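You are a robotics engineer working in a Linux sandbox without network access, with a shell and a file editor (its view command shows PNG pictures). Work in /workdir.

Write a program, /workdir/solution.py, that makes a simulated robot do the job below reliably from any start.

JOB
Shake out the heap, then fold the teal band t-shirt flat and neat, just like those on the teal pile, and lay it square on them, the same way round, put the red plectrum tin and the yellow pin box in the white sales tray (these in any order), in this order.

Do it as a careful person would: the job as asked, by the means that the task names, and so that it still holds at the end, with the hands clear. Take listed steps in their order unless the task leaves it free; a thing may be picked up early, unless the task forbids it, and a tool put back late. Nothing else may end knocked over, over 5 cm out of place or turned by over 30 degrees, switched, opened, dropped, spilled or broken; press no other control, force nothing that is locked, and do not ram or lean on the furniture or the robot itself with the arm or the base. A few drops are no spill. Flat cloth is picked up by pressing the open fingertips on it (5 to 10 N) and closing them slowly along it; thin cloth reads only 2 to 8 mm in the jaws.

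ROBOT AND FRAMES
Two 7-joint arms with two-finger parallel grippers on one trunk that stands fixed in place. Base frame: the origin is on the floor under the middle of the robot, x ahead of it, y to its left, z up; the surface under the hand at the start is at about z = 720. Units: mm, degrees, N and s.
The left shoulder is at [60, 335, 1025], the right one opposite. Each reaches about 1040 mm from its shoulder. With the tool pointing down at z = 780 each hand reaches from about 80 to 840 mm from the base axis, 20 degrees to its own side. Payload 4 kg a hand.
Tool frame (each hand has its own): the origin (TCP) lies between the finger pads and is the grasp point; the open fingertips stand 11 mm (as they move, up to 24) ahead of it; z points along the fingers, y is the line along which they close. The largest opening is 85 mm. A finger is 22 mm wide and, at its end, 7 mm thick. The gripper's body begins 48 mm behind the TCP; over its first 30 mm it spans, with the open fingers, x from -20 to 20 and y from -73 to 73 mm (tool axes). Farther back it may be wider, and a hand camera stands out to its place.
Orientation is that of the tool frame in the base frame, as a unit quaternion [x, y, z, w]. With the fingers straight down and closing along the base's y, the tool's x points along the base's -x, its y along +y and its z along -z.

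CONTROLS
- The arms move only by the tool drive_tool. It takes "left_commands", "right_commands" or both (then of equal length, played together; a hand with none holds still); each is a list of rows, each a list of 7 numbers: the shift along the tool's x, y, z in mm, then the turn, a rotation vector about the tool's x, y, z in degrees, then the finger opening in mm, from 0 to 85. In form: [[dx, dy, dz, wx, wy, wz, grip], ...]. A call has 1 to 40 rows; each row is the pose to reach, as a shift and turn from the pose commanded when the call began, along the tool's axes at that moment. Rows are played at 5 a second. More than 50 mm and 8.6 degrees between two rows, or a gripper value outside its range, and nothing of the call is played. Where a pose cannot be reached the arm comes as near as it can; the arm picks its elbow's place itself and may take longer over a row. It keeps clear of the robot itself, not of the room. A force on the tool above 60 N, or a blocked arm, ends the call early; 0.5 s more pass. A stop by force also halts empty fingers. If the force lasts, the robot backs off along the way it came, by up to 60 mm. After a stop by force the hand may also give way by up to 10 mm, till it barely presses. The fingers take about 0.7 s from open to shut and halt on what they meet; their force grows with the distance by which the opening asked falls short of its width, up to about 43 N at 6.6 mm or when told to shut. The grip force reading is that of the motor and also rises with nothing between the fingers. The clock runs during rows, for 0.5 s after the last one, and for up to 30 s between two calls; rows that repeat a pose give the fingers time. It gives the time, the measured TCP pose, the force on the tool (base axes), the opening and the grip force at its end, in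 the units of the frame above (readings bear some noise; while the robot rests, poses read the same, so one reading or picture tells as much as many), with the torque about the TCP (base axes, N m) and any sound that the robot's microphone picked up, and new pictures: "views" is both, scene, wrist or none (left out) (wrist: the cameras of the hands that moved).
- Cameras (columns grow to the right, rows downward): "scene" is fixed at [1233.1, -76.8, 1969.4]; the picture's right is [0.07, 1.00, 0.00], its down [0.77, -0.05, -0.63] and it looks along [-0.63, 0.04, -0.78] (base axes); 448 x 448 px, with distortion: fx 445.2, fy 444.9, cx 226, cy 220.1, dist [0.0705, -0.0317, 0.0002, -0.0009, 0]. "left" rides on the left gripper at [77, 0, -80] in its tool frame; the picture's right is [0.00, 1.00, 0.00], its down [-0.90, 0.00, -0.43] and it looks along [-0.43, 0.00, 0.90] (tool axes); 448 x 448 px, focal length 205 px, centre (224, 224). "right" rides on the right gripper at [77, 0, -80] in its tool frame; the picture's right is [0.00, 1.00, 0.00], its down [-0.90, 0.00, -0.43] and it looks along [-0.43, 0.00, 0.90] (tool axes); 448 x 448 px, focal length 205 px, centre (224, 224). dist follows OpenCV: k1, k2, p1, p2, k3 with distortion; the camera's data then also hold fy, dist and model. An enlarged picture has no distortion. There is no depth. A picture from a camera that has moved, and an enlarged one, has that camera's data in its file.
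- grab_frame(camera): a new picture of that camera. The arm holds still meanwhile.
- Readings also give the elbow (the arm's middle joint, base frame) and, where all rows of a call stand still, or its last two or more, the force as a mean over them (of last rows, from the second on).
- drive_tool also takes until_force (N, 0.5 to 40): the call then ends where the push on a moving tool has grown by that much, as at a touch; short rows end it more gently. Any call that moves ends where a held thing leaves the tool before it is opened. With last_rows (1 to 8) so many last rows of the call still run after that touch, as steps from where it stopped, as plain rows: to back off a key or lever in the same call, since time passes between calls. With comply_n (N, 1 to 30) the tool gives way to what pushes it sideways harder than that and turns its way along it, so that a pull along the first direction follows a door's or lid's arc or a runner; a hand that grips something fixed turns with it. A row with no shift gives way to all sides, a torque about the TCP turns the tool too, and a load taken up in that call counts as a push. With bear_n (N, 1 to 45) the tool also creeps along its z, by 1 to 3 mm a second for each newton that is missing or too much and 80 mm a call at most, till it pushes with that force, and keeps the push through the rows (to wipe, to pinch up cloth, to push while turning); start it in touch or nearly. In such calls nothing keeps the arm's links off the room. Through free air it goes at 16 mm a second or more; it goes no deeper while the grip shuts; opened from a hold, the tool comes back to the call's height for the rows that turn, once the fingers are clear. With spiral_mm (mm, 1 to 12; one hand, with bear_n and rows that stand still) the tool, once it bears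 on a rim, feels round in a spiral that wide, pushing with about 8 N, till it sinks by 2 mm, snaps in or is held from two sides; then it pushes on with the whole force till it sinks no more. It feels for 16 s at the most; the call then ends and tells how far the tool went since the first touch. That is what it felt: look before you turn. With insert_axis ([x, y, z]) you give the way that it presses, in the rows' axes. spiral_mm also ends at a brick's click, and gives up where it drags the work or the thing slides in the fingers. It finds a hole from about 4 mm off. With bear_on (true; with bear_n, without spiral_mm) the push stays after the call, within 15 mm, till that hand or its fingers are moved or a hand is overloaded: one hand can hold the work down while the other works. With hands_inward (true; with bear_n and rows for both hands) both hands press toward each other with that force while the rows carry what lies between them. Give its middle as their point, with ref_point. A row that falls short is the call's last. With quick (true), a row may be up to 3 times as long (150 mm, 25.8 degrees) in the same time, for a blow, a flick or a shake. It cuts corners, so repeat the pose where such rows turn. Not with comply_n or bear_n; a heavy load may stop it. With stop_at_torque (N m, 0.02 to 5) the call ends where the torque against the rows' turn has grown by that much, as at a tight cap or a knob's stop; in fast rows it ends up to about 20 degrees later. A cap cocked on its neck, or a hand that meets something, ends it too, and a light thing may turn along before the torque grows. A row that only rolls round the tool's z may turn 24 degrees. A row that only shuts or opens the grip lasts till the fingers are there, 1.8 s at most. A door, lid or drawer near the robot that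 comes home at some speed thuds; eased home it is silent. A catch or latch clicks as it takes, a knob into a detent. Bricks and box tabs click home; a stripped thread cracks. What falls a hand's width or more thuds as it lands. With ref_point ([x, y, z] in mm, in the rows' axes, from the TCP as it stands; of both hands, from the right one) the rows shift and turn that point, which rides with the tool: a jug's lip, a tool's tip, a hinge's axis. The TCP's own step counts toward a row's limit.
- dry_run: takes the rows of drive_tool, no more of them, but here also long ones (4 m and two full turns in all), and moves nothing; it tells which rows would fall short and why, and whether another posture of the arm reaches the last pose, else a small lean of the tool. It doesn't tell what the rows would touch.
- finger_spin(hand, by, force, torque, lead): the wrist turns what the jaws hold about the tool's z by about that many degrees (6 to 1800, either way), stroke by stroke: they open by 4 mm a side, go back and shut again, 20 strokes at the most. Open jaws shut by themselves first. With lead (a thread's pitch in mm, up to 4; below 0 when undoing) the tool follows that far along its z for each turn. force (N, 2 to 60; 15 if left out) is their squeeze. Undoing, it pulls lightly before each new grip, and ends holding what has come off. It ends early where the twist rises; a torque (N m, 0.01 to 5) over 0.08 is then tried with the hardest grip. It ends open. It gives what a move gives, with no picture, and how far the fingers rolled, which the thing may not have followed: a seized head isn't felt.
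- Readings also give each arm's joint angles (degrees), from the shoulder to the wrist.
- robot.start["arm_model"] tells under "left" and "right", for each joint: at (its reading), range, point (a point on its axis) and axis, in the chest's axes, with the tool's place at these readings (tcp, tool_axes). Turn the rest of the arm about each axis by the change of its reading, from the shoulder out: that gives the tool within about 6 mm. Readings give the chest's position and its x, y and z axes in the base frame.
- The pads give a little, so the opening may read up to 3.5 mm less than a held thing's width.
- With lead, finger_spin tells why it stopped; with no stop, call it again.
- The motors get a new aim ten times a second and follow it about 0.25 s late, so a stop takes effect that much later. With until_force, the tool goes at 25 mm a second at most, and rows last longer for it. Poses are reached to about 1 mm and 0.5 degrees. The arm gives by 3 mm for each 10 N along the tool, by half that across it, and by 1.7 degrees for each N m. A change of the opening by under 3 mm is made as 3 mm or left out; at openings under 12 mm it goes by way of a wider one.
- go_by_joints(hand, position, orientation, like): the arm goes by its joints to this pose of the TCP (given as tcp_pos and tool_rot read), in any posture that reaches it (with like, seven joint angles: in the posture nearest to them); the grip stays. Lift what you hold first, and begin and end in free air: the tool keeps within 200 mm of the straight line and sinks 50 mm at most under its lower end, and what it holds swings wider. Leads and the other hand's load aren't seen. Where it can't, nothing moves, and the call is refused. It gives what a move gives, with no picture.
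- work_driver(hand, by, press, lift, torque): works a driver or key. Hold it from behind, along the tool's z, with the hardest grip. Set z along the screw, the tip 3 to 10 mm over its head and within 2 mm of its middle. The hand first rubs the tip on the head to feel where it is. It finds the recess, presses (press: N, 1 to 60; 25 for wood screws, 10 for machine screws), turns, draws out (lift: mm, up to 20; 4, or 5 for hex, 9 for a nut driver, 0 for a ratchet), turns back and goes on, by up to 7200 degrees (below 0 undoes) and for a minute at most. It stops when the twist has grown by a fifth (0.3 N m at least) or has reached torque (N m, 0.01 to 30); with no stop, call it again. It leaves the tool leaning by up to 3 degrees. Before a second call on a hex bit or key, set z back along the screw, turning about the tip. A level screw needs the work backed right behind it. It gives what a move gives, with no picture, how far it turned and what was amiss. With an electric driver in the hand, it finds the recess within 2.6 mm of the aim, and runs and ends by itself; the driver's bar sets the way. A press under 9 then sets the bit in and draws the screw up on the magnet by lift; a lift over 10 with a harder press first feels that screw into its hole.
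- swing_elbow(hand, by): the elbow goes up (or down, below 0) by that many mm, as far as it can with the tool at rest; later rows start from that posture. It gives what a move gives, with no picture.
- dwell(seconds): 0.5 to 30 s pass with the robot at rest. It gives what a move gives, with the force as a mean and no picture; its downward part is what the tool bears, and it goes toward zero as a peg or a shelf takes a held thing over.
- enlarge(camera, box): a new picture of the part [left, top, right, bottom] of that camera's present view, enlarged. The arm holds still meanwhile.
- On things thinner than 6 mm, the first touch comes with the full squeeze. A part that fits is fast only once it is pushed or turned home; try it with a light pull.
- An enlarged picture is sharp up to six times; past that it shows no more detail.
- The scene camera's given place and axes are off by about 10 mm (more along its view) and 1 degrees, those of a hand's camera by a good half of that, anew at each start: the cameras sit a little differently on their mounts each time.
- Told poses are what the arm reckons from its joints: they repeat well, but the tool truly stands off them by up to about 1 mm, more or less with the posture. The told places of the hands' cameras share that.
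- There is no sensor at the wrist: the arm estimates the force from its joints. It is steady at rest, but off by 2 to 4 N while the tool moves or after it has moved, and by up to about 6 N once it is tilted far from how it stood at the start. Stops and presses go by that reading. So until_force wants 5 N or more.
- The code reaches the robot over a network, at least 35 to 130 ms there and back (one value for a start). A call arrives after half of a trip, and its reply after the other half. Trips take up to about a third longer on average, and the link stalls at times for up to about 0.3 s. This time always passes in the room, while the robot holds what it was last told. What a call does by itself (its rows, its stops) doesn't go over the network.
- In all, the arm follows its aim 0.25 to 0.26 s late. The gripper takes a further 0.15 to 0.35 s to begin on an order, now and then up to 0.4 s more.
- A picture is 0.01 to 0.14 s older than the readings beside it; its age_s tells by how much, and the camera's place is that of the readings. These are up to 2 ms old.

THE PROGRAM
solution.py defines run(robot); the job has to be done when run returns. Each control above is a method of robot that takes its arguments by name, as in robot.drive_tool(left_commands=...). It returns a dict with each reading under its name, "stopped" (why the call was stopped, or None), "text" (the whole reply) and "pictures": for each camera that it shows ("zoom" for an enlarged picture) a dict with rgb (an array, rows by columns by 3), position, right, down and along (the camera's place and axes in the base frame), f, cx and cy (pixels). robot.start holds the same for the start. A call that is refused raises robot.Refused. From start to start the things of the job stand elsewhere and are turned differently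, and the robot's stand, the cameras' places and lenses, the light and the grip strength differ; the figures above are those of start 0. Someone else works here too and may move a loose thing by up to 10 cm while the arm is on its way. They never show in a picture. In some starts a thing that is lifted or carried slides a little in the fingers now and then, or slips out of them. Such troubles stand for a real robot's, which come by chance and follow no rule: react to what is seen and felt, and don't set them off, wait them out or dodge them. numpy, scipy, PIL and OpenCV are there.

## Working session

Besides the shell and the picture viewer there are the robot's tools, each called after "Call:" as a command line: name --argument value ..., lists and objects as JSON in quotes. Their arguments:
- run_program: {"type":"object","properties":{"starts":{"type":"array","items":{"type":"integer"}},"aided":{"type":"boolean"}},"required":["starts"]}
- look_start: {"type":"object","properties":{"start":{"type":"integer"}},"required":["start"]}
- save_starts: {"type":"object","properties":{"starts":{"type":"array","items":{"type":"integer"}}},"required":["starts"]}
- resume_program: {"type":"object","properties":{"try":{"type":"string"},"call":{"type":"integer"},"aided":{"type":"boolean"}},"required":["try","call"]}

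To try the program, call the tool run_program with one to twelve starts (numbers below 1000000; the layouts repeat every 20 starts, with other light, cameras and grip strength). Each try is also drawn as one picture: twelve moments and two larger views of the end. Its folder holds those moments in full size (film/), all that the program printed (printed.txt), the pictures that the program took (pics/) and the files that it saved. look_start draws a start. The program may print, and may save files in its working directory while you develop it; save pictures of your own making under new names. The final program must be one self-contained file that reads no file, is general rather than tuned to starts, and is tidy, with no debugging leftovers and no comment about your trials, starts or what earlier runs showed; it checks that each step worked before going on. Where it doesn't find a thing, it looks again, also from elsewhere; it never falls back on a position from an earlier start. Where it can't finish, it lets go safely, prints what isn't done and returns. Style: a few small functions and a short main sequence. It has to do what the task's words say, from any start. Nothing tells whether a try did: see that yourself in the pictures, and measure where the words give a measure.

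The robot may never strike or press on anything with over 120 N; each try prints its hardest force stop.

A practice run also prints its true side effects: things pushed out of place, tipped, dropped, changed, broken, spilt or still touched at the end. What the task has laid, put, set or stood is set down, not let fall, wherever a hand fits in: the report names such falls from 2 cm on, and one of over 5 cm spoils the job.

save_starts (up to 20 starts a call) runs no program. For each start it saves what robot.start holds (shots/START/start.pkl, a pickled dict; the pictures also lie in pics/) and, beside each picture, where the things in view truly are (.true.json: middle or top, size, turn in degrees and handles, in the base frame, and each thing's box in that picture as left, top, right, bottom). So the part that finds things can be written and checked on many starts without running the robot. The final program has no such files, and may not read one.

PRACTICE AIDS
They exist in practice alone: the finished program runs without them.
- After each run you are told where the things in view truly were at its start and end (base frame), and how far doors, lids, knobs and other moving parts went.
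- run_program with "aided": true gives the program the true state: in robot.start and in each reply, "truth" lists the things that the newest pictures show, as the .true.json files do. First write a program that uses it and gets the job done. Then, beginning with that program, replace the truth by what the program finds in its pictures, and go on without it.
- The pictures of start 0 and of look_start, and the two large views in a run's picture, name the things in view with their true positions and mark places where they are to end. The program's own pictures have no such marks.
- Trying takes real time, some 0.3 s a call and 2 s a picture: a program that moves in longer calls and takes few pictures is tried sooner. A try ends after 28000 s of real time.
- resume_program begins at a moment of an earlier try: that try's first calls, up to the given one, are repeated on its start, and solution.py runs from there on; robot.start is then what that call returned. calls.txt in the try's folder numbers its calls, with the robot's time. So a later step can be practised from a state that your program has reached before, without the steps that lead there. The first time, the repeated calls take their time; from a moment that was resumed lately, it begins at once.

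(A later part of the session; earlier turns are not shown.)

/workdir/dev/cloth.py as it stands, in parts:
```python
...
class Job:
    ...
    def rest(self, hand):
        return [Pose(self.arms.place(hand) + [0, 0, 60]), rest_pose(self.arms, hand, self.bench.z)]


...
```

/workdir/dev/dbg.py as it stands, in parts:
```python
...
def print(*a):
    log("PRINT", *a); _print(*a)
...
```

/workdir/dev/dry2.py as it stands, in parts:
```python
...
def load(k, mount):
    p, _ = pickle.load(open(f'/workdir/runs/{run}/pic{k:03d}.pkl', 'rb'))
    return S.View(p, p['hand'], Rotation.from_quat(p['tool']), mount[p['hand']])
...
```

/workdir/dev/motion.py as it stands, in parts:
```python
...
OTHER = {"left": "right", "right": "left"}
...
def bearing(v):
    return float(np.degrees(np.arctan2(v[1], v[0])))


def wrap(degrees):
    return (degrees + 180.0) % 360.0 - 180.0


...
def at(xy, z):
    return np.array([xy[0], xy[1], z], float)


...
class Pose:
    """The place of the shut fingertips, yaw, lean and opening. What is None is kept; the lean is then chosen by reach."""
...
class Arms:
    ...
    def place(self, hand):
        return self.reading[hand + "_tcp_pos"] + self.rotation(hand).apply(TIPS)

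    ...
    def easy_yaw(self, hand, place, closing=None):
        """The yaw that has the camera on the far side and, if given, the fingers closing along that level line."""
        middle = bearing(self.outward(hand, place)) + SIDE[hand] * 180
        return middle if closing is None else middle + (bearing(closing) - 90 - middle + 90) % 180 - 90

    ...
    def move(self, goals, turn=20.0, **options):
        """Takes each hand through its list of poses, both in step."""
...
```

```bash
cd /workdir; cat dev/cloth.py
```

```text
# ---------------------------------------------------------------- handling cloth

PINCH_WIDTH = 36.0
NOWHERE = np.zeros(2)


class Job:
    """What the steps share: arms, cameras, the table, the places to work on it and the latest sight of the shirt."""

    def __init__(self, arms):
        self.arms, self.eyes = arms, Eyes(arms)
        self.bench, self.heap, near = survey(arms, self.eyes, arms.robot.start["pictures"])
        self.heap_hand = max(HANDS, key=lambda h: SIDE[h] * (self.heap - near) @ self.bench.left)
        self.pile = Pile(self, OTHER[self.heap_hand], near)
        self.landing = work_place(arms, self.bench, [(0, 170), (120, 170), (250, 170), (255, 205), (295, 230), (335, 250), (350, 210)],
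                                  [(20, 140), (320, 215)])
        self.work = work_place(arms, self.bench, [(30, 130), (85, 250), (130, 235), (170, 200), (250, 160), (340, 160), (420, 160)],
                               [(30, 76), (410, 140)])
        self.outline = None

    def look(self, middle=None, radius=340, hands=HANDS, height=3):
        middle = self.work.spot(200, 0) if middle is None else middle
        views = look_down(self.eyes, self.bench.above(middle, 0), self.bench.left, radius, hands)
        try:
            self.outline = Outline(views, self.bench, middle, height)
        except Trouble:
            self.outline = Outline([self.eyes.whole(h) for h in hands], self.bench, middle, height)
        return self.outline

    def rest(self, hand):
        return [Pose(self.arms.place(hand) + [0, 0, 60]), rest_pose(self.arms, hand, self.bench.z)]


def work_place(arms, bench, rim, grips):
    """The frame that leaves a shape with this half rim the most room and has its grips within easy reach."""
    rim = np.vstack([rim, np.multiply(rim, [1, -1])])

    def cost(frame):
        places = frame.spot(*rim.T)
        crowding = np.maximum(0, 45 - bench.lookup(bench.gaps, places)) * (1 + 2 * bench.lookup(bench.board, places))
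        spans = np.array([np.linalg.norm(frame.spot(*np.multiply(grips, [1, SIDE[h]]).T) - arms.shoulder[h][:2], axis=1) for h in HANDS])
        return (np.sqrt(np.mean(crowding ** 2)) + 0.15 * max(0, spans.max() - 720) + 0.5 * max(0, 320 - spans.min())
                + 0.02 * bench.depth(frame.origin))

    return min((Frame(bench.spot(depth, side), bench.ahead) for depth in range(30, 200, 15) for side in range(-150, 151, 10)), key=cost)


def move_both(arms, *stages):
    arms.move({h: [stage[h] for stage in stages] for h in HANDS})


def pinch_pose(job, hand, place, closing, width=PINCH_WIDTH):
    """The pose on the table that closes most nearly along that line, leans least and keeps clear of things."""
    arms, choices = job.arms, []
    for turn in range(-120, 121, 5):
        yaw = arms.easy_yaw(hand, place, closing) + turn
        lean = arms.least_lean(hand, job.bench.above(place, 0), -heading(yaw), most=62)
        if lean is not None:
            fingers = job.bench.clearance([place + way * (width / 2 + 8) * heading(yaw + 90) for way in (-1, 0, 1)])
            camera = job.bench.lookup(job.bench.board, np.array([place - 80 * heading(yaw)]))[0]
            cost = abs((turn + 90) % 180 - 90) + 0.7 * np.hypot(*lean) + 4 * max(0, 20 - fingers) + 60 * camera + 0.01 * abs(turn)
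            choices.append((cost, Pose(job.bench.above(place, tip_drop(lean)), yaw, lean, width)))
    if not choices:
        raise Trouble(f"the {hand} hand does not reach the cloth")
    return min(choices, key=lambda choice: choice[0])[1]


def pinch(job, poses, thickness=3.0, holding=(), inward=None):
    """Presses the open fingertips on the cloth and closes them slowly along it; the finger toward inward stays put."""
    arms = job.arms
    goals = {h: [Pose(p.place + [0, 0, rise], p.yaw, p.lean, p.grip) for rise in (70, thickness)] for h, p in poses.items()}
    arms.move({**{h: job.rest(h) for h in HANDS if h not in holding}, **goals})
    for _ in range(3):
        reply = arms.play({h: [arms.pose(h)] * 3 for h in poses}, bear_n=8)
        if min(reply[h + "_ft_force"][2] for h in poses) > 3:
            break
    paths = {}
    for hand in poses:
        p = arms.pose(hand)
        closing = heading(p.yaw + 90)
        shift = closing * (0 if inward is None else closing @ inward[hand]) / 2
        openings = [*np.linspace(p.grip, 13, 6)[1:], 0, 0, 0, 0]
        gone = [0, *(p.grip - np.array(openings[:5])), p.grip - 8, p.grip - 4, p.grip - 4]
        paths[hand] = [Pose(p.place + at(k % 2 * heading(p.yaw) + gone[k] * shift, 0), p.yaw, p.lean, opening)
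                       for k, opening in enumerate(openings)]
    arms.play(paths, bear_n=8)
    check_hold(arms, poses)


def pinch_tips(job, tips, holding=()):
    pinch(job, {h: pinch_pose(job, h, corner + 18 * inward, leftward(inward)) for h, (corner, inward) in tips.items()}, 6, holding)


def check_hold(arms, hands):
    for hand in hands:
        if arms.opening(hand) < 0.8:
            raise Trouble(f"the {hand} hand holds no cloth")


def let_go(job, ways, width=PINCH_WIDTH):
    """Opens the hands and strokes each along its way, then draws it up."""
    goals = {}
    for hand, way in ways.items():
        p = job.arms.pose(hand)
        goals[hand] = [Pose(grip=width), Pose(), Pose(), Pose(p.place + at(way, 0), None, p.lean, step=12),
                       Pose(p.place + at(1.3 * way, 75), None, p.lean, step=40)]
    job.arms.move(goals)


def retry(job, step, times=3):
    """Runs a step that begins with a pinch, again after a fresh look if the fingers come up empty."""
    for left in reversed(range(times)):
        try:
            return step()
        except Trouble:
            if not left:
                raise
            set_down(job)
            job.look()


def set_down(job):
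    """Lowers any cloth in the hands onto the table's free part, lets it go and lifts the hands."""
    arms, bench = job.arms, job.bench
    aloft = [h for h in HANDS if arms.grip[h] == 0 and arms.opening(h) > 0.8 and arms.place(h)[2] > bench.z + 80]
    if aloft:
        places = {h: job.work.spot(150, SIDE[h] * 130) for h in aloft}
        arms.move({h: [Pose(at(p, arms.place(h)[2]), step=60), Pose(bench.above(p, 50), step=60)] for h, p in places.items()})
    arms.move({h: [Pose(grip=50), Pose(), Pose(), Pose(arms.place(h) + [0, 0, 70], step=40)] for h in HANDS})


# ---------------------------------------------------------------- shaking out

def shake(job, hands, way):
    rests = {h: job.arms.pose(h) for h in hands}
    job.arms.move({h: [Pose(p.place + share * np.asarray(way), None, p.lean) for share in (1, 1, -1, -1, 1, 1, -1, -1, 0, 0)]
                   for h, p in rests.items()})
    check_hold(job.arms, hands)


def take_heap(job):
    """Takes hold of the heap's top, a little lower each time the fingers come up empty."""
    arms, hand = job.arms, job.heap_hand
    for height in (60, 40, 20, 20):
        job.heap = job.look(job.heap, 200, [hand], 45).points.mean(axis=0)
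        place = job.bench.above(job.heap, height)
        arms.move({hand: [Pose(place + [0, 0, 90], grip=50), Pose(place)] + [Pose(place - [0, 0, k], grip=0) for k in range(1, 6)]})
        if arms.opening(hand) > 0.8:
            return
    take_side(job)


def take_side(job):
    """Takes hold of the shirt where it reaches farthest toward the heap's side of the table."""
    way = SIDE[job.heap_hand] * job.bench.left - 0.3 * job.bench.ahead
    job.look(job.outline.points.mean(axis=0))
    retry(job, lambda: pinch_tips(job, {job.heap_hand: job.outline.tip(lambda points: points @ way)}))


def string_out(job, length, taker):
    """Lifts the shirt by one hand, shakes it and draws it out along the table; the taker then pinches the trailing tip."""
    arms, bench, hand = job.arms, job.bench, job.heap_hand
    middle = Frame(bench.spot(135, (job.landing.origin - bench.origin) @ bench.left + 70 * SIDE[hand]), bench.ahead)
    start, end = (middle.spot(0, way * SIDE[hand] * (length / 2 - 20)) for way in (-1, 1))
    lifted = bench.above(start + 0.15 * (end - start), length + 20)
    arms.move({hand: [Pose(arms.place(hand) + [0, 0, 0.4 * length], step=60), Pose(lifted, arms.easy_yaw(hand, lifted), step=80)],
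               OTHER[hand]: job.rest(OTHER[hand])})
    shake(job, [hand], [0, 0, 35])
    arms.move({hand: [Pose(at(lifted, bench.z + 0.85 * length), step=60), Pose(bench.above(end, 25), arms.easy_yaw(hand, end), step=60)]})
    check_hold(arms, [hand])
    if taker == hand:
        let_go(job, {hand: NOWHERE})
    outline = job.look(start + 0.2 * (end - start), 230, [taker], 8)
    pinch_tips(job, {taker: outline.tip(lambda points: np.linalg.norm(points - end, axis=1))}, holding=[hand])


def spread(job):
    """Lifts the shirt stretched between both hands, shakes it and draws it onto the table, away from the robot."""
    arms, bench = job.arms, job.bench
    half = 0.49 * np.linalg.norm(arms.place("left")[:2] - arms.place("right")[:2])

    def both(along, height):
        places = {h: bench.above(job.landing.spot(along, SIDE[h] * half), height) for h in HANDS}
        return {h: Pose(p, arms.easy_yaw(h, p, bench.left), -15 * SIDE[h] * bench.left, step=60) for h, p in places.items()}

    move_both(arms, {h: Pose(arms.place(h) + [0, 0, 150], step=50) for h in HANDS}, both(20, 400))
    shake(job, HANDS, at(45 * bench.ahead, 0))
    move_both(arms, both(-50, 330), both(370, 60))
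    check_hold(arms, HANDS)
    let_go(job, {h: NOWHERE for h in HANDS})


def spread_anew(job):
    """Spreads the shirt by its nearest tip and the tip farthest from that."""
    near = job.outline.tip(lambda points: -job.bench.depth(points))
    far = job.outline.tip(lambda points: np.linalg.norm(points - near[0], axis=1))
    pinch_tips(job, dict(zip(HANDS, sorted((near, far), key=lambda tip: -tip[0] @ job.bench.left))))
    spread(job)


def lay_from_hem(job, hem):
    """Lifts the shirt by the corners of its hem and lays it out flat, collar first, away from the robot."""
    arms, bench, poses = job.arms, job.bench, {}
    for hand in HANDS:
        side = SIDE[hand] * np.sign(hem.axis @ bench.ahead)
        corner, _ = job.outline.tip(lambda points: hem.local(points) @ [-1, side] - 1000 * (hem.local(points)[:, 0] > 120))
        poses[hand] = pinch_pose(job, hand, corner + 13 * hem.axis - 16 * side * hem.left, hem.left)
    pinch(job, poses)
    line = poses["left"].place[:2] - poses["right"].place[:2]
    half, turn = np.linalg.norm(line) / 2, wrap(bearing(job.work.left) - bearing(line))

    def both(along, height, step=60):
        return {h: Pose(bench.above(job.work.spot(along, SIDE[h] * half), height), poses[h].yaw + turn, step=step) for h in HANDS}

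    move_both(arms, {h: Pose(arms.place(h) + at(60 * hem.axis, 120), step=50) for h in HANDS}, both(30, 450),
              both(-26, 450, 20), *[both(-26, 450)] * 3, both(-16, 425, 30), both(349, 62), both(407, 14, 25))
    check_hold(arms, HANDS)
    let_go(job, {h: NOWHERE for h in HANDS})


def lies_flat(outline, frame):
    """Whether the outline nowhere falls much short of the flat shirt's at collar, sides and hem."""
    spots = np.array([(-1, 0), (-8, 40), (0, 60), (15, 94), *[(a, HALF_WIDTH) for a in (190, 260, 330)], *[(HEM - 10, b) for b in (0, 50, 100)]])
    return outline.depth_in(frame.spot(*np.vstack([spots, spots * [1, -1]]).T)).min() > -14


def shake_out(job, length):
    """From a hold by one hand: lays the shirt flat on its print, collar toward the robot. Gives its frame."""
    string_out(job, length, job.heap_hand)
    string_out(job, 540, OTHER[job.heap_hand])
    spread(job)
    for _ in range(6):
        outline = job.look()
        likeness, hem = max((outline.hem(way * job.bench.ahead) for way in (1, -1)), key=lambda fit: fit[0])
        if likeness < 0.91:
            spread_anew(job)
        elif hem.axis @ job.bench.ahead < 0 and lies_flat(outline, frame := outline.shirt_frame(hem)):
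            if outline.print_shows:
                raise Trouble("the shirt lies print up")
            return frame
        else:
            lay_from_hem(job, hem)
    raise Trouble("the shirt would not lie flat")


# ---------------------------------------------------------------- folding

def turn_over(job, targets, rise, tilt=0):
    """Carries pinched edges in an arc to their targets, and strokes them flat in letting go."""
    arms, goals, ways = job.arms, {}, {}
    for hand, target in targets.items():
        p = arms.pose(hand)
        travel = target - p.place
        ways[hand] = unit(travel[:2])
        goals[hand] = [Pose(p.place + at(travel[:2] * (1 - np.cos(a)) / 2, rise * np.sin(a) + travel[2] * np.sin(a / 2)),
                            p.yaw, p.lean - tilt * a / np.pi * ways[hand], step=40) for a in np.linspace(0, np.pi, 9)[1:]]
    arms.move(goals)
    check_hold(arms, targets)
    let_go(job, {h: 30 * way for h, way in ways.items()}, 24)


def pinch_side(job, frame, hand, along):
    """Pinches the edge on that hand's side of the shirt. Gives the place of the pinch in the frame."""
    outward = SIDE[hand] * frame.left
    place = job.outline.edge(frame.spot(along, SIDE[hand] * 80), outward) - 14 * outward
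    while job.bench.clearance(place + 26 * outward) < 18 and (place - frame.origin) @ outward > 140:
        place = place - 5 * outward
    pinch(job, {hand: pinch_pose(job, hand, place, outward)}, inward={hand: -outward})
    return frame.local(job.arms.place(hand)) * [1, SIDE[hand]]


def fold_sleeve(job, frame, hand, half):
    along, side = pinch_side(job, frame, hand, 100)
    turn_over(job, {hand: job.bench.above(frame.spot(along, SIDE[hand] * (2 * half - side + 8)), 20)}, 0.6 * (side - half))


def fold_corner(job, frame, hand, half):
    corner, _ = job.outline.tip(lambda points: frame.local(points) @ [1, 1.5 * SIDE[hand]])
    pinch_side(job, frame, hand, frame.local(corner)[0] - 28)
    end = frame.local(job.outline.edge(frame.spot(300, 0), frame.axis))[0]
    turn_over(job, {hand: job.bench.above(frame.spot(end - 26, SIDE[hand] * (2 * half - HALF_WIDTH + 36)), 14)}, 30)


def fold_sides(job, frame, width):
    """Folds both sleeves in, then both corners of the hem, each until it lies within the strip."""
    for fold, along, half in ((fold_sleeve, 100, width / 2 + 6), (fold_corner, 385, width / 2 + 2)):
        for hand in HANDS:
            for _ in range(3):
                retry(job, lambda: fold(job, frame, hand, half))
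                if job.look().reach(frame, along, SIDE[hand]) < half + 20:
                    break
            else:
                raise Trouble(f"the {hand} side would not stay folded")


def fold_in_half(job, axis, length):
    """Folds the collar over onto the hem, after drawing the strip nearer if that is far off."""
    arms, poses = job.arms, {}
    strip, _ = box_round(job.outline.points, axis, 10)
    hem = strip.local(job.outline.edge(strip.origin, strip.axis))[0]
    for hand in HANDS:
        place = job.outline.edge(strip.spot(-100, SIDE[hand] * 76), -strip.axis) + 14 * strip.axis
        lean = -15 * SIDE[hand] * strip.left
        poses[hand] = Pose(job.bench.above(place, tip_drop(lean)), bearing(strip.axis) + SIDE[hand] * 270, lean, 40)
    pinch(job, poses, 6, inward={h: strip.axis for h in HANDS})
    span = max(np.linalg.norm(strip.spot(hem, SIDE[h] * 150) - arms.shoulder[h][:2]) for h in HANDS)
    pull = max(p for p in range(0, 200, 10) if p == 0 or p < span - 660 and all(
        arms.reaches(h, q.place - at(p * strip.axis, -25), q.lean) for h, q in poses.items()))
    if pull:
        arms.move({h: [Pose(arms.place(h) - at(pull * strip.axis, -6), p.yaw, p.lean, step=25)] for h, p in poses.items()})
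    end = hem - pull + 2 * (length - 214)
    turn_over(job, {h: job.bench.above(strip.spot(end, strip.local(arms.place(h))[1] + 6 * SIDE[h]), 24) for h in HANDS}, 65, 20)
    return Frame(strip.spot(hem - pull - length / 2, 0), strip.axis)


def find_packet(job, guess):
    """The frame and size of the folded shirt."""
    return box_round(job.look(guess.origin, 200, height=14).points, guess.axis)


def fold(job, frame):
    """Folds the flat shirt to the size of those on the pile. Gives its frame and size."""
    fold_sides(job, frame, job.pile.size[1])
    packet, size = find_packet(job, retry(job, lambda: fold_in_half(job, frame.axis, job.pile.size[0]), 2))
    print(f"The folded shirt measures {size[0]:.0f} x {size[1]:.0f} mm, those on the pile {job.pile.size[0]:.0f} x {job.pile.size[1]:.0f} mm.")
    if np.abs(size - job.pile.size).max() > 24 or not job.outline.print_shows:
        raise Trouble("the folded shirt is not like those on the pile")
    return packet, size


def carry(job, packet, size, goal, top):
    """Takes the folded shirt by both sides near the collar and lays it down at goal, folded edge first."""
    arms, along, fold, poses = job.arms, size[0] / 2 - 52, -size[0] / 2, {}
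    for hand in HANDS:
        lean = -15 * SIDE[hand] * packet.left + 10 * packet.axis
        place = packet.spot(along, SIDE[hand] * (size[1] / 2 - 13))
        poses[hand] = Pose(job.bench.above(place, tip_drop(lean)), bearing(packet.axis) + 180 * SIDE[hand], lean, 46)
    pinch(job, poses, 10, inward={h: -SIDE[h] * packet.left for h in HANDS})
    half, hang = np.linalg.norm(arms.place("left") - arms.place("right")) / 2 + 3, along - fold

    def both(frame, along, z, pitch, step=30):
        pitch = min(pitch, np.degrees(np.arcsin(np.clip((frame.spot(along, 0) @ frame.axis - 170) / HAND_LENGTH, 0, 1))))
        return {h: Pose(at(frame.spot(along, SIDE[h] * half), z), bearing(frame.axis) + 180 * SIDE[h],
                        pitch * frame.axis - 15 * SIDE[h] * frame.left, step=step) for h in HANDS}

    high = top + hang + 45
    move_both(arms, *[both(packet, fold + hang * np.cos(a), job.bench.z + 12 + (hang - 10) * np.sin(a), 10 + 25 * a)
                      for a in np.radians([20, 45, 70, 90])],
              both(packet, fold, high, 50), both(goal, fold + 5, high, 50, 45), *[both(goal, fold + 5, high, 50)] * 2)
    check_hold(arms, HANDS)
    move_both(arms, *[both(goal, fold + 5 + (hang - 5) * np.sin(a), top + 14 + (hang - 20) * np.cos(a) ** 1.3, 50 - 18 * a, 20)
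                      for a in np.radians([0, 15, 35, 60, 89])])
    check_hold(arms, HANDS)
    let_go(job, {h: at(30 * SIDE[h] * goal.left, 0)[:2] for h in HANDS}, 26)
```

```bash
cd /workdir; cat dev/things.py dev/steps.py dev/dbg.py dev/state.py dev/lg.py dev/fake.py dev/dry.py dev/off.py dev/ortho.py dev/pm.py
```

```text
# ---------------------------------------------------------------- the pile, its board and the small things

TIN, BOX, TRAY = "red plectrum tin", "yellow pin box", "white sales tray"
SIZES = {TIN: (42, 42, 20), BOX: (46, 34, 22), TRAY: (130, 75, 16)}
BOARD_HEIGHT, TRAY_FLOOR = 28.0, 4.0


def colour_of(name, rgb):
    """How red, yellow or white each cell is."""
    r, g, b = channels(rgb)
    if name == TRAY:
        return np.minimum(r, b) / 255
    return np.maximum(r - np.maximum(g, b) if name == TIN else np.minimum(r, g) - b, 0) / (r + g + b + 40)


def shape_of(grid, blob):
    """The frame along the longer side of the blob's tightest box, that box's sides, and the share of it that is filled."""
    middle, sides, turn = cv2.minAreaRect(grid.points[blob].astype(np.float32))
    frame, sides = Frame(middle, heading(turn + 90 * (sides[1] > sides[0]))), np.sort(sides)[::-1] + grid.cell / 2
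    return frame, sides, blob.sum() * grid.cell ** 2 / sides.prod()


def spot_thing(name, view, near, floor):
    """The frame of the blob round near that has the thing's colour and is most like it in shape, or None."""
    grid, size, found = Grid(near, 240, cell=1), np.array(SIZES[name][:2]), []
    rgb, shown = view.from_above(grid, floor + SIZES[name][2])
    colour = colour_of(name, rgb) * shown
    for level in np.linspace(0.2, 0.95 if name == TRAY else 0.4, 9):
        for blob in blobs(morph(morph(colour > level, cv2.MORPH_CLOSE, 3), cv2.MORPH_OPEN, 2), 0.25 * size.prod()):
            frame, sides, filled = shape_of(grid, blob)
            misfit = np.abs(sides - size - 1).max() / (5 + 0.07 * size[0]) + 3 * abs(filled - (0.8 if name == TIN else 0.97))
            if misfit < 1.3 and shown[morph(blob, cv2.MORPH_DILATE, 3)].all():
                found.append((misfit + np.linalg.norm(frame.origin - near) / 300, frame))
    return min(found, key=lambda f: f[0], default=(0, None))[1]


def teal_top(view, near, z, ahead):
    """The frame and size of the teal top at height z that is nearest to near."""
    grid = Grid(near, 300)
    rgb, shown = view.from_above(grid, z)
    parts = blobs(morph(is_teal(rgb) & shown, cv2.MORPH_CLOSE, 2), 15000 / CELL ** 2)
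    if not parts:
        raise Trouble("the pile is not in sight")
    return box_round(min((grid.points[part] for part in parts), key=lambda p: np.linalg.norm(p.mean(axis=0) - near)), ahead, 44)


def board_under(view, pile, bench):
    """The frame and size of the board on which the pile lies."""
    grid = Grid(pile.origin, 300, pile.axis)
    things = things_on_table([view], grid, bench.z + BOARD_HEIGHT, pile.spot(0, 270)) & (bench.depth(grid.points) > 15)
    under = np.linalg.norm(grid.points - pile.origin, axis=-1) < 80
    parts = [part for part in blobs(morph(things, cv2.MORPH_OPEN, 5), 1) if part[under].any()]
    if not parts:
        raise Trouble("the board is not in sight")
    return box_round(grid.points[parts[0]], pile.axis, 2)


class Pile:
    """The pile of folded shirts and its board, as measured before anything is moved."""

    def __init__(self, job, hand, near):
        self.hand, guess = hand, job.bench.z + 100
        view = self.look(job, near, guess)
        self.top = feel_top(job.arms, hand, teal_top(view, near, guess, job.bench.ahead)[0].origin, guess)
        self.frame, self.size = teal_top(view, near, self.top, job.bench.ahead)
        self.board, self.board_size = board_under(view, self.frame, job.bench)

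    def look(self, job, near, z):
        job.arms.move({OTHER[self.hand]: job.rest(OTHER[self.hand])})
        return look_down(job.eyes, at(near - 30 * job.bench.ahead, z - 30), job.bench.left, 240, [self.hand])[0]

    def find(self, job, near, extra=0):
        """The frame and size of the pile's top as it is now, near that place and higher by extra."""
        return teal_top(self.look(job, near, self.top), near, self.top + extra, self.frame.axis)


def board_shift(job):
    """The least push of the board that brings the pile within reach of both hands."""
    pile, hand = job.pile.frame, OTHER[job.pile.hand]
    grip, shoulder = pile.spot(55, 62 * SIDE[hand]), job.arms.shoulder[hand][:2]
    across = bearing(SIDE[hand] * pile.left)
    way = heading(across + np.clip(wrap(bearing(SIDE[hand] * job.bench.left) + 20 * SIDE[hand] - across), -20, 20))
    if np.linalg.norm(grip - shoulder) < 975:
        return NOWHERE
    return way * min(range(0, 260, 10), key=lambda far: max(np.linalg.norm(grip + far * way - shoulder), 960))


def push_board(job, moved, shift):
    """Slides the board, which stands off its first place by moved, by shift, with the spread fingers against its side."""
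    arms, hand, board = job.arms, job.pile.hand, job.pile.board
    way = unit(shift)
    normal = board.left * np.sign(board.left @ way)
    start = job.bench.above(board.origin + moved - way * (job.pile.board_size[1] / 2 + 35) / (way @ normal), 0)
    leans = [arms.least_lean(hand, start + at(far, 0), board.axis, 8 * normal) for far in (NOWHERE, shift + 50 * way)]
    if any(lean is None for lean in leans):
        raise Trouble("the board is out of reach")
    lean = max(leans, key=np.linalg.norm)
    start[2] += 42 * abs(np.sin(np.radians(lean @ board.axis))) - 5
    yaw = arms.easy_yaw(hand, start, board.axis)
    yaw += wrap(bearing(normal) - yaw) * (1 if abs(wrap(bearing(normal) - yaw)) < 90 else 0)
    arms.move({OTHER[hand]: job.rest(OTHER[hand]), hand: [Pose(at(arms.place(hand), job.bench.z + 220)), Pose(start + [0, 0, 200], yaw, lean, 85), Pose(start + [0, 0, 40], yaw, lean)]})
    if creep(arms, hand, start, 10)["stopped"] or not creep(arms, hand, start + at(70 * way, 0), 6)["stopped"]:
        raise Trouble("the board's side was not felt")
    stopped = creep(arms, hand, arms.place(hand) + at(shift, 0), 35)["stopped"]
    p = arms.pose(hand)
    arms.move({hand: [Pose(p.place - at(25 * normal, 0), None, lean), Pose(p.place - at(35 * normal, -200), None, lean)]})
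    if stopped:
        raise Trouble("the board would not slide")


def creep(arms, hand, place, force):
    """Moves the hand slowly toward place until it meets that force."""
    p = arms.pose(hand)
    count = int(np.linalg.norm(place - p.place) / 8) + 1
    return arms.play({hand: [Pose(spot, p.yaw, p.lean, p.grip) for spot in np.linspace(p.place, place, count + 1)[1:]]}, until_force=force)


def stack(job, packet, size):
    """Lays the folded shirt on the pile; a board that is too far off is slid nearer for that, and back afterwards."""
    pile, shift = job.pile, board_shift(job)
    side = -SIDE[pile.hand]
    lack = 280 - side * -packet.local(pile.frame.origin + shift)[1]
    if shift.any() and lack > 0:
        goal = Frame(packet.spot(0, side * (lack + 20)), packet.axis)
        carry(job, packet, size, goal, job.bench.z)
        packet, size = find_packet(job, goal)
    place = pile.frame
    try:
        if shift.any():
            push_board(job, NOWHERE, shift)
        place, _ = pile.find(job, place.origin + shift)
        carry(job, packet, size, place, pile.top)
    finally:
        moved = place.origin - pile.frame.origin
        if shift.any() and np.linalg.norm(moved) > 20:
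            set_down(job)
            push_board(job, moved, -moved)
    return pile.find(job, pile.frame.origin, 15)


def find_thing(job, name, near, floor):
    """The frame of a small thing, from a look at where it is expected or from wider looks round that."""
    axis, left = job.pile.frame.axis, job.pile.frame.left
    for offset, radius in ((NOWHERE, 130), (-60 * axis, 220), (110 * left, 220), (-110 * left, 220)):
        view = look_down(job.eyes, at(near + offset, floor + 15), left, radius, [job.pile.hand])[0]
        frame = spot_thing(name, view, near, floor)
        if frame is not None:
            return frame
    raise Trouble(f"the {name} is not in sight")


def grip_pose(job, place, z, closing, opening):
    """Fingers that close along that line and lean toward the pile, so that the camera stays clear of it."""
    hand, ahead = job.pile.hand, leftward(closing) * np.sign(leftward(closing) @ job.pile.frame.axis)
    return Pose(at(place, z), job.arms.easy_yaw(hand, place, closing), 22 * ahead, opening)


def take_thing(job, name, frame, floor):
    arms, hand, width = job.arms, job.pile.hand, SIZES[name][1]
    pose = grip_pose(job, frame.origin, floor + 7, job.pile.frame.left if name == TIN else frame.left, width + 12)
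    arms.move({hand: [Pose(pose.place + [0, 0, rise], pose.yaw, pose.lean, pose.grip) for rise in (90, 25)]})
    if creep(arms, hand, pose.place, 8)["stopped"] and arms.place(hand)[2] > pose.place[2] + 6:
        raise Trouble(f"the fingers met something at the {name}")
    arms.move({hand: [Pose(grip=width - 8)] * 4})
    if abs(arms.opening(hand) - width + 1) > 4:
        raise Trouble(f"the {name} is not in the fingers")


def lay_in_tray(job, name, tray, end, floor):
    arms, hand, width = job.arms, job.pile.hand, SIZES[name][1]
    pose = grip_pose(job, tray.spot(end * (47 - width / 2), 0), floor + TRAY_FLOOR + 7, tray.axis, None)
    high = floor + SIZES[TRAY][2] + 17
    arms.move({hand: [Pose(at(arms.place(hand), high), None, arms.pose(hand).lean, step=20), Pose(at(pose.place, high), pose.yaw, pose.lean, step=30)]})
    if abs(arms.opening(hand) - width + 1) > 4:
        raise Trouble(f"the {name} slipped")
    creep(arms, hand, pose.place - [0, 0, 4], 6)
    release(arms, hand)


def release(arms, hand):
    p = arms.pose(hand)
    arms.move({hand: [Pose(grip=min(85, arms.opening(hand) + 8))] * 4 + [Pose(p.place + [0, 0, rise], None, p.lean, step=30) for rise in (30, 110)]})


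def in_tray(name, thing, tray):
    return (np.abs(tray.local(thing.origin)) < np.array(SIZES[TRAY][:2]) / 2 - SIZES[name][1] / 2 + 2).all()


def fill_tray(job):
    """Puts the tin at the tray's far end and the box at the other, each until it is seen to lie there."""
    floor, row = job.bench.z + BOARD_HEIGHT, job.pile.frame.spot(-165, 0)
    tray, things = find_thing(job, TRAY, row, floor), {name: find_thing(job, name, row, floor) for name in (TIN, BOX)}
    for _ in range(8):
        missing = [name for name in things if not in_tray(name, things[name], tray)]
        if not missing:
            return
        name = missing[0]
        end = np.sign(tray.local(things[BOX if name == TIN else TIN].origin)[0]) * -1
        try:
            take_thing(job, name, find_thing(job, name, things[name].origin, floor), floor)
            lay_in_tray(job, name, tray, end, floor)
        except Trouble as trouble:
            print(f"Trying again, as {trouble}.")
            if job.arms.opening(job.pile.hand) > job.arms.grip[job.pile.hand] + 3:
                creep(job.arms, job.pile.hand, at(job.arms.place(job.pile.hand), floor + 3), 6)
            release(job.arms, job.pile.hand)
        tray = find_thing(job, TRAY, tray.origin, floor)
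        things = {name: find_thing(job, name, frame.origin, floor) for name, frame in things.items()}
    raise Trouble("the tin and the box are not both in the tray")


# ---------------------------------------------------------------- the job

def shirt_onto_pile(job, tries=4):
    for attempt in range(tries):
        try:
            take_side(job) if attempt else take_heap(job)
            return stack(job, *fold(job, shake_out(job, 540 if attempt else 340)))
        except Trouble as trouble:
            print(f"Starting the shirt again, as {trouble}.")
            set_down(job)
    raise Trouble("the shirt is not folded and on the pile")


def run(robot):
    arms = Arms(robot)
    try:
        job = Job(arms)
        shirt_onto_pile(job)
        fill_tray(job)
        arms.move({h: job.rest(h) for h in HANDS})
    except (Trouble, robot.Refused) as trouble:
        print(f"Not done: {trouble}.")


# ---- development aids ----
import time as _time, pickle as _pickle, traceback as _tb
_T0 = _time.time(); _LOG = open("log.txt", "w"); _print = print; SCENE = {}; JOB = []
def log(*a):
    _print(*a, file=_LOG, flush=True)
def print(*a):
    log("PRINT", *a); _print(*a)
def truth(r, name="teal band t-shirt"):
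    for x in r.get("truth") or []:
        if x["name"] == name: return x
class Spy:
    def __init__(s, robot):
        s.r = robot; s.start = dict(robot.start); s.Refused = robot.Refused; s.n = 0; s.last = dict(robot.start); s.seen = []
        if "arm_model" in s.start and all(h in s.start.get("pictures", {}) for h in ("left", "right", "scene")): SCENE["view"] = View(s.start["pictures"]["scene"])
        else:
            p = dict(f=205.1, cx=224., cy=224., rgb=np.zeros((448, 448, 3)))
            s.start.update({"arm_model": {"left": {"point": [0, [60, 335, 0]]}, "right": {"point": [0, [60, -335, 0]]}}, "pictures": {"left": p, "right": p}})
    def __getattr__(s, name):
        f = getattr(s.r, name)
        def call(**kw):
            r = f(**kw); s.n += 1; s.last.update(r)
            t = truth(r); s.seen += r.get('truth') or []
            who = "/".join(x.name for x in _tb.extract_stack() if x.filename.endswith("solution.py") and x.name not in ("call", "move", "play", "run", "move_both", "<lambda>", "<listcomp>", "<dictcomp>", "retry", "shirt_onto_pile", "close_up", "look_down", "__init__", "wrapped", "<module>"))
            if name in ("grab_frame", "enlarge"):
                for c, p in r["pictures"].items():
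                    p = dict(p, hand=kw["camera"], tool=s.last.get(kw["camera"] + "_tool_rot"), all=r.get("truth"), who=who, mount=JOB[0].eyes.mount.get(kw["camera"]) if JOB else None)
                    _pickle.dump((p, t), open(f"pic{s.n:03d}.pkl", "wb"))
                log(f"#{s.n} {name} {kw.get('camera')}", *([t["own_corners"], t["neck"], t["lies_open"], t["top_z"]] if t else ["-", "-"]), "@" + who)
            else:
                hs = [h for h in ("left", "right") if h + "_commands" in kw or kw.get("hand") == h] or ["left", "right"]
                extra = [l for l in r["text"].split("\n") if not l.startswith(("left_", "right_", "chest", "time_s", "left joints", "right joints", "stops so far"))]
                n = max([len(kw.get(h + "_commands", [])) for h in hs])
                log(f"#{s.n} t={r['time_s']} real={_time.time()-_T0:.0f} n={n}", *[f"{h[0]} {r[h+'_tcp_pos']} F{r[h+'_ft_force']} o={r[h+'_opening']} q={[round(q) for q in r[h+'_joint angles']]}" for h in hs], *["!" + e for e in extra if e], "@" + who)
            return r
        return call
def snap(job, target=None, radius=290):
    target = job.bench.above(job.work.spot(215, 0), 20) if target is None else target
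    v = SCENE["view"]; c = v.pixels(target); r = min(220, int(radius * v.focal / np.linalg.norm(target - v.origin)))
    x, y = np.clip(c - r, 0, 448 - 2 * r).astype(int).tolist()
    job.arms.robot.enlarge(camera="scene", box=[x, y, x + 2 * r, y + 2 * r])
def flat(o):
    return {k: ("F", v.origin, v.axis) if isinstance(v, Frame) else v for k, v in o.__dict__.items() if k not in ("arms", "eyes", "bench", "pile", "outline", "grid", "gaps")}
def dump(job):
    _pickle.dump((flat(job), flat(job.bench), flat(job.pile), job.eyes.mount, SCENE["view"].picture | {"rgb": None}), open("bench.pkl", "wb"))
def restore(arms, text):
    import zlib, base64
    j, b, p, mount, scene = _pickle.loads(zlib.decompress(base64.b64decode(text)))
    def make(cls, d):
        o = cls.__new__(cls); o.__dict__.update({k: Frame(*v[1:]) if isinstance(v, tuple) and v[0] == "F" else v for k, v in d.items()}); return o
    job = make(Job, j); job.arms, job.eyes, job.bench, job.pile, job.outline = arms, Eyes(arms), make(Bench, b), make(Pile, p), None
    job.eyes.mount = mount; b = job.bench; b.grid = Grid(b.origin + 400 * b.ahead, 700, b.ahead, 4)
    b.gaps = ndimage.distance_transform_edt(~(b.things | b.board)) * b.grid.cell
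    SCENE["view"] = View(scene); JOB[:] = [job]
    return job
def side_view(job, target, radius=140, hand="left"):
    arms = job.arms; left = SIDE[hand] * job.bench.left
    lean = -50 * left; place = target + at(230 * left, 30)
    arms.move({hand: [Pose(place + [0, 0, 150], arms.easy_yaw(hand, place, job.bench.ahead), lean), Pose(place, None, lean)]})
    job.eyes.close_up(hand, target, radius)
def after(name, hook):
    real = globals()[name]
    def wrapped(*a, **k):
        out = real(*a, **k); hook(out, *a, **k); return out
    globals()[name] = wrapped
_init = Job.__init__
def _job_init(job, arms):
    _init(job, arms); JOB[:] = [job]; dump(job); p = job.pile
    log("table", round(job.bench.z, 1), job.bench.origin.round(), round(bearing(job.bench.ahead), 1), "landing", job.landing.origin.round(), "work", job.work.origin.round(),
        "pile", p.frame.origin.round(), round(bearing(p.frame.axis), 1), p.size.round(), round(p.top, 1), "board", p.board.origin.round(), p.board_size.round(), "shift", board_shift(job).round())
Job.__init__ = _job_init
after("box_round", lambda out, *a: log("box", out[0].origin.round(), round(bearing(out[0].axis), 1), out[1].round()))
after("find_thing", lambda out, job, name, *a: log("found", name, out.origin.round(1), round(bearing(out.axis))))
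after("lies_flat", lambda out, o, f: log("flat", out, f.origin.round(), round(bearing(f.axis), 1), "print", o.print_shows))
_hem = Outline.hem
def _hem2(o, way):
    out = _hem(o, way); log("likeness", round(out[0], 2), way.round()); return out
Outline.hem = _hem2
_run = run
def run(robot):
    _run(Spy(robot))
import sys, zlib, base64
open('/workdir/dev/_state.py','w').write('STATE = %r\n' % base64.b64encode(zlib.compress(open(f'/workdir/runs/{sys.argv[1]}/bench.pkl','rb').read())).decode())
import sys, re
f, a = sys.argv[1], int(sys.argv[2]) if len(sys.argv) > 2 else 0
b = int(sys.argv[3]) if len(sys.argv) > 3 else 999; k = 0
for l in open(f'/workdir/runs/{f}/log.txt'):
    m = re.match(r'#(\d+)', l); k = int(m.group(1)) if m else k
    if not a <= k <= b: continue
    l = re.sub(r' real=\d+', '', l.strip()); l = re.sub(r'(\d\d)\.\d+', r'\1', l).replace(', ', ',')
    if 'q' not in sys.argv[4:]: l = re.sub(r' q=\[[^\]]*\]', '', l)
    if re.match(r'#\d+ (enlarge|grab)', l) and 'c' not in sys.argv[4:]: l = ' '.join(l.split()[:3] + l.split()[-2:])
    print(l[:330])
"""Kinematic stand-in for the robot: checks row limits only."""
import pickle, json, numpy as np
from scipy.spatial.transform import Rotation as R
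class Fake:
    class Refused(Exception): pass
    def __init__(s, n):
        s.start = pickle.load(open(f'/workdir/shots/{n}/start.pkl', 'rb'))
        th = []
        for c in ['scene', 'left', 'right']: th += json.load(open(f'/workdir/shots/{n}/pics/000_{c}.true.json'))['things']
        s.start['truth'] = th; s.st = dict(s.start); s.st['text'] = ''; s.t = 0
    def drive_tool(s, views=None, quick=False, **kw):
        for h in ('left', 'right'):
            rows = kw.get(h + '_commands')
            if not rows: continue
            assert len(rows) <= 40
            p0 = np.array(s.st[h + '_tcp_pos']); r0 = R.from_quat(s.st[h + '_tool_rot']); pp, rp = np.zeros(3), R.identity(); q7 = s.st[h + '_joint angles'][6]
            sh = np.array([60, 335 if h == 'left' else -335]); az = lambda p: np.degrees(np.arctan2(p[1] - sh[1], p[0] - sh[0]))
            for row in rows:
                p, r = np.array(row[:3]), R.from_rotvec(row[3:6], degrees=True)
                k = 3 if quick else 1
                assert np.linalg.norm(p - pp) <= 50 * k and np.degrees((rp.inv() * r).magnitude()) <= 8.6 * k, (h, np.linalg.norm(p - pp), np.degrees((rp.inv() * r).magnitude()))
                q7 += (1 if h == 'left' else -1) * ((rp.inv() * r).as_rotvec(degrees=True)[2] + az(p0 + r0.apply(p)) - az(p0 + r0.apply(pp)))
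                pp, rp = p, r
            s.st[h + '_tcp_pos'] = (p0 + r0.apply(pp)).round(1).tolist(); s.st[h + '_tool_rot'] = (r0 * rp).as_quat().tolist(); s.st[h + '_opening'] = max(rows[-1][6], 3.0)
            s.st[h + '_joint angles'] = [0] * 6 + [q7]; n = len(rows)
        s.t += 0.2 * n + 0.6; s.st['time_s'] = round(s.t, 1)
        return dict(s.st, pictures={})
    def pic(s, h):
        r = R.from_quat(s.st[h + '_tool_rot']); p = dict(s.start['pictures'][h])
        if h != 'scene':
            p.update(position=np.array(s.st[h + '_tcp_pos']) + r.apply([77, 0, -80]), right=r.apply([0, 1, 0]), down=r.apply([-.9026, 0, -.4305]), along=r.apply([-.4305, 0, .9026]))
        return p
    def grab_frame(s, camera): return dict(s.st, pictures={camera: s.pic(camera) if camera != 'scene' else s.start['pictures']['scene']})
    def enlarge(s, camera, box): return dict(s.st, pictures={'zoom': s.pic(camera) if camera != 'scene' else s.start['pictures']['scene']})
    def dwell(s, seconds): return dict(s.st, pictures={})
"""Runs the sequence on the kinematic stand-in with made-up outlines."""
import sys, os, pickle, numpy as np, cv2, traceback
sys.path[:0] = ['/workdir/dev', '/workdir']; os.chdir('/workdir/tmp')
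import fake, solution as S
from scipy.spatial.transform import Rotation
def load(run, k):
    p, t = pickle.load(open(f'/workdir/runs/{run}/pic{k:03d}.pkl', 'rb'))
    v = S.View(p, p['hand'], Rotation.from_quat(p['tool'])); v.all = p['all']; return v
real_survey, real_outline = S.survey, S.Outline.__init__
for n in [int(a) for a in sys.argv[1:]] or [0, 1, 2, 3, 5, 7, 9, 13, 15, 16, 18, 19]:
    R = fake.Fake(n); V = {k: load(f'006_start{n}', k) for k in (7, 9, 17, 18, 19, 20)}
    th = V[7].all + V[9].all; R.st['truth'] = th
    heap, pile = (np.array(max((t for t in th if t['name'] == m), key=lambda t: t['centre'][2])['centre'][:2]) for m in ('teal band t-shirt', 'folded teal t-shirt'))
    state = dict(k=0)
    def survey(arms, eyes, start):
        S.feel_table = lambda *a: 720.; S.mount_errors = lambda *a: eyes.mount; S.shared_marks = lambda *a: ()
        ne, to = S.near_edge, S.things_on_table
        S.near_edge = lambda v, h, p, t: ne([V[17], V[19]], h, p, t); S.things_on_table = lambda v, *a: to([V[k] for k in (17, 18, 19, 20)], *a)
        try: return real_survey(arms, eyes, start)
        finally: S.near_edge, S.things_on_table = ne, to
    S.survey = survey
    jobs = []; J0 = getattr(S, 'J0', S.Job.__init__); S.J0 = J0
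    def init(s, *a): J0(s, *a); jobs.append(s)
    S.Job.__init__ = init
    def outline(s, views, bench, middle, height=3):
        job = jobs[-1]; k = state['k']; state['k'] += 1; s.grid = S.Grid(middle, 480, bench.ahead); F = S.Frame(job.work.spot(420, 0), job.work.axis)
        circle = lambda c, r: np.array([c + r * S.heading(a) for a in range(0, 360, 20)])
        rect = lambda a0, a1, w: F.spot(np.array([a0, a1, a1, a0]), np.array([w, w, -w, -w]))
        caller = [f.name for f in traceback.extract_stack()]
        if 'take_heap' in caller: poly = circle(heap, 90)
        elif 'string_out' in caller: poly = circle(middle, 100)
        elif 'fold_in_half' in caller: poly = rect(-420, 10, 94)
        elif 'stack' in caller: poly = rect(-220, 10, 94)
        else: poly = F.spot(*S.SHIRT.T)
        m = np.zeros(s.grid.points.shape[:2], 'u1'); cv2.fillPoly(m, [s.grid.cells(poly)[:, ::-1].round().astype('i4')], 1)
        s.mask = m > 0; s.points = s.grid.points[s.mask]; s.print_shows = False
        s.inside = 2 * (S.ndimage.distance_transform_edt(s.mask) - S.ndimage.distance_transform_edt(~s.mask))
    S.Outline.__init__ = outline
    try:
        S.run(R); j = jobs[-1]; print(n, 'done t', round(R.t), 'work', j.work.origin.round(), 'depth', j.bench.depth(j.work.origin).round())
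    except Exception as e: print(n, traceback.format_exc(limit=-3))
import pickle, json, glob, sys
exec(open('/workdir/dev/motion.py').read()+open('/workdir/dev/vision.py').read())
def load(run, k):
    p, t = pickle.load(open(f'/workdir/runs/{run}/pic{k:03d}.pkl', 'rb'))
    v = View(p, p['hand'], Rotation.from_quat(p['tool']) if p['tool'] else None); v.all = p.get('all'); v.shirt = t
    return v
def thing(vs, name, key='centre'):
    c = [t for v in vs for t in v.all or [] if t['name'] == name]
    return max(c, key=lambda t: t.get('centre', [0, 0, 0])[2])[key] if c else None
def sheet(ims, cols, out):
    ims = list(ims)
    while len(ims) % cols: ims.append(np.zeros_like(ims[0]))
    cv2.imwrite(out, np.vstack([np.hstack(ims[i:i + cols]) for i in range(0, len(ims), cols)])[..., ::-1])
def up(im): return np.ascontiguousarray(im[::-1, ::-1])
S6 = [0, 1, 2, 3, 5, 7, 9, 13, 15, 16, 18, 19]
import sys, pickle, numpy as np, cv2
sys.path.insert(0, '/workdir/dev'); import vis
out, cols, half, cell = sys.argv[1], int(sys.argv[2]), float(sys.argv[3]), float(sys.argv[4]); ims = []
for f in sys.argv[5:]:
    try: p, t = pickle.load(open(f, 'rb'))
    except FileNotFoundError: ims.append(np.zeros((int(np.ceil(2*half/cell)),)*2+(3,), 'u1')); continue
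    c = t['centre']; im = vis.top(p, c, half, cell, c[2]).copy()
    for k, q in enumerate(t['own_corners'] + [t['neck']]):
        px = (int((c[1] + half - q[1]) / cell), int((c[0] + half - q[0]) / cell))
        cv2.circle(im, px, 2, (255, 0, 255), -1); cv2.putText(im, '0123n'[k], (px[0] + 4, px[1]), 0, .4, (255, 255, 0), 1)
    cv2.putText(im, f.replace('runs/', '').replace('.pkl', '') + f" top {t['top_z']}", (3, 12), 0, .4, (255, 255, 255), 1)
    cv2.line(im, (5, len(im) - 6), (5 + int(50 / cell), len(im) - 6), (255, 255, 255), 1); ims.append(im)
vis.grid(ims, cols, out)
import sys, pickle, numpy as np, cv2
out, cols, size = sys.argv[1], int(sys.argv[2]), int(sys.argv[3]); ims = []
for f in sys.argv[4:]:
    try: im = cv2.resize(pickle.load(open(f, 'rb'))[0]['rgb'], (size, size), interpolation=cv2.INTER_AREA)
    except FileNotFoundError: im = np.zeros((size, size, 3), 'u1')
    cv2.putText(im, f.replace('runs/', '').replace('.pkl', ''), (3, 12), 0, .4, (255, 255, 0), 1); ims.append(im)
while len(ims) % cols: ims.append(np.zeros_like(ims[0]))
cv2.imwrite(out, np.vstack([np.hstack(ims[i:i + cols]) for i in range(0, len(ims), cols)])[..., ::-1])
```

```bash
cd /workdir; python - <<'E'
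import re
p='dev/steps.py'; s=open(p).read()
s=s.replace("""    yaw = arms.easy_yaw(hand, start, board.axis)
    yaw += wrap(bearing(normal) - yaw) * (1 if abs(wrap(bearing(normal) - yaw)) < 90 else 0)
    arms.move({OTHER[hand]: job.rest(OTHER[hand]), hand: [Pose(at(arms.place(hand), job.bench.z + 220)), Pose(start + [0, 0, 200], yaw, lean, 85), Pose(start + [0, 0, 40], yaw, lean)]})
""","""    yaw = arms.easy_yaw(hand, start)
    yaw += wrap(bearing(normal) - yaw)
    arms.move({hand: [Pose(at(arms.place(hand), job.bench.z + 220)), *[Pose(start + [0, 0, rise], yaw, lean, 85) for rise in (200, 40)]],
               OTHER[hand]: job.rest(OTHER[hand])})
""")
open(p,'w').write(s)
E
ls runs | head -80; python - <<'E'
import pickle
p,t=pickle.load(open('/workdir/runs/006_start5/pic009.pkl','rb'))
for x in p['all']: print(x)
E
```

```text
002_start0
003_start0
003_start10
003_start6
003_start8
004_start0
004_start10
004_start11
004_start12
004_start20
004_start26
004_start6
004_start8
005_start0
005_start10
005_start11
005_start12
005_start6
005_start8
006_start0
006_start1
006_start13
006_start15
006_start16
006_start18
006_start19
006_start2
006_start3
006_start5
006_start7
006_start9
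007_start0
007_start18
007_start2
007_start5
007_start7
007_start9
008_start0
008_start18
008_start2
008_start5
008_start7
008_start9
009_start7
010_start7
011_start7
012_start7
013_start7
014_start7
015_start7
016_start7
017_start7
018_start7
019_start7
{'name': 'teal band t-shirt', 'centre': [669.0, 402.0, 751.0], 'corners': [[783.0, 397.0, 723.0], [697.0, 509.0, 722.0], [574.0, 367.0, 727.0], [654.0, 297.0, 731.0]], 'top_z': 826.0, 'own_corners': [[669.0, 334.0, 722.0], [667.0, 393.0, 721.0], [768.0, 433.0, 721.0], [593.0, 350.0, 721.0]], 'lies_open': 0.21, 'neck': [681.0, 502.0, 722.0]}
{'name': 'red plectrum tin', 'centre': [672.0, -451.0, 758.0], 'size': [42.0, 42.0, 20.0], 'yaw': -93.0, 'tilt': 0, 'foot_top_z': [748.0, 768.0]}
{'name': 'tray', 'top': [674.0, -555.0, 752.0], 'size': [124.0, 69.0], 'yaw': -93.0}
{'name': 'yellow pin box', 'centre': [678.0, -383.0, 759.0], 'size': [34.0, 46.0, 22.0], 'yaw': -93.0, 'tilt': 0, 'foot_top_z': [748.0, 770.0]}
{'name': 'folded teal t-shirt', 'centre': [840.0, -501.0, 800.0], 'size': [189.0, 229.0, 21.0], 'yaw': -92.0, 'tilt': 0, 'foot_top_z': [790.0, 810.0]}
{'name': 'folded teal t-shirt', 'centre': [846.0, -498.0, 779.0], 'size': [189.0, 229.0, 21.0], 'yaw': -91.0, 'tilt': 0, 'foot_top_z': [766.0, 791.0]}
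{'name': 'folded teal t-shirt', 'centre': [840.0, -506.0, 758.0], 'size': [189.0, 229.0, 21.0], 'yaw': -94.0, 'tilt': 0, 'foot_top_z': [746.0, 770.0]}
{'name': 'black merch board', 'centre': [795.0, -498.0, 734.0], 'size': [270.0, 320.0, 28.0], 'yaw': -93.0, 'tilt': 0, 'foot_top_z': [720.0, 748.0]}
{'name': 'white sales tray', 'centre': [674.0, -555.0, 756.0], 'size': [130.0, 75.0, 16.0], 'yaw': -93.0, 'tilt': 0, 'foot_top_z': [748.0, 764.0]}
{'name': 'blue jack lead', 'centre': [906.0, 400.0, 724.0], 'corners': [[940.0, 273.0, 727.0], [931.0, 501.0, 723.0], [881.0, 499.0, 723.0], [870.0, 273.0, 727.0]], 'top_z': 727.0}
{'name': 'blue lead plug', 'centre': [870.0, 247.0, 727.0], 'size': [14.0, 14.0, 34.0], 'yaw': -178.0, 'tilt': 90, 'foot_top_z': [720.0, 734.0]}
{'name': 'blue lead plug', 'centre': [940.0, 247.0, 727.0], 'size': [14.0, 14.0, 34.0], 'yaw': -1.0, 'tilt': 90, 'foot_top_z': [720.0, 734.0]}
```

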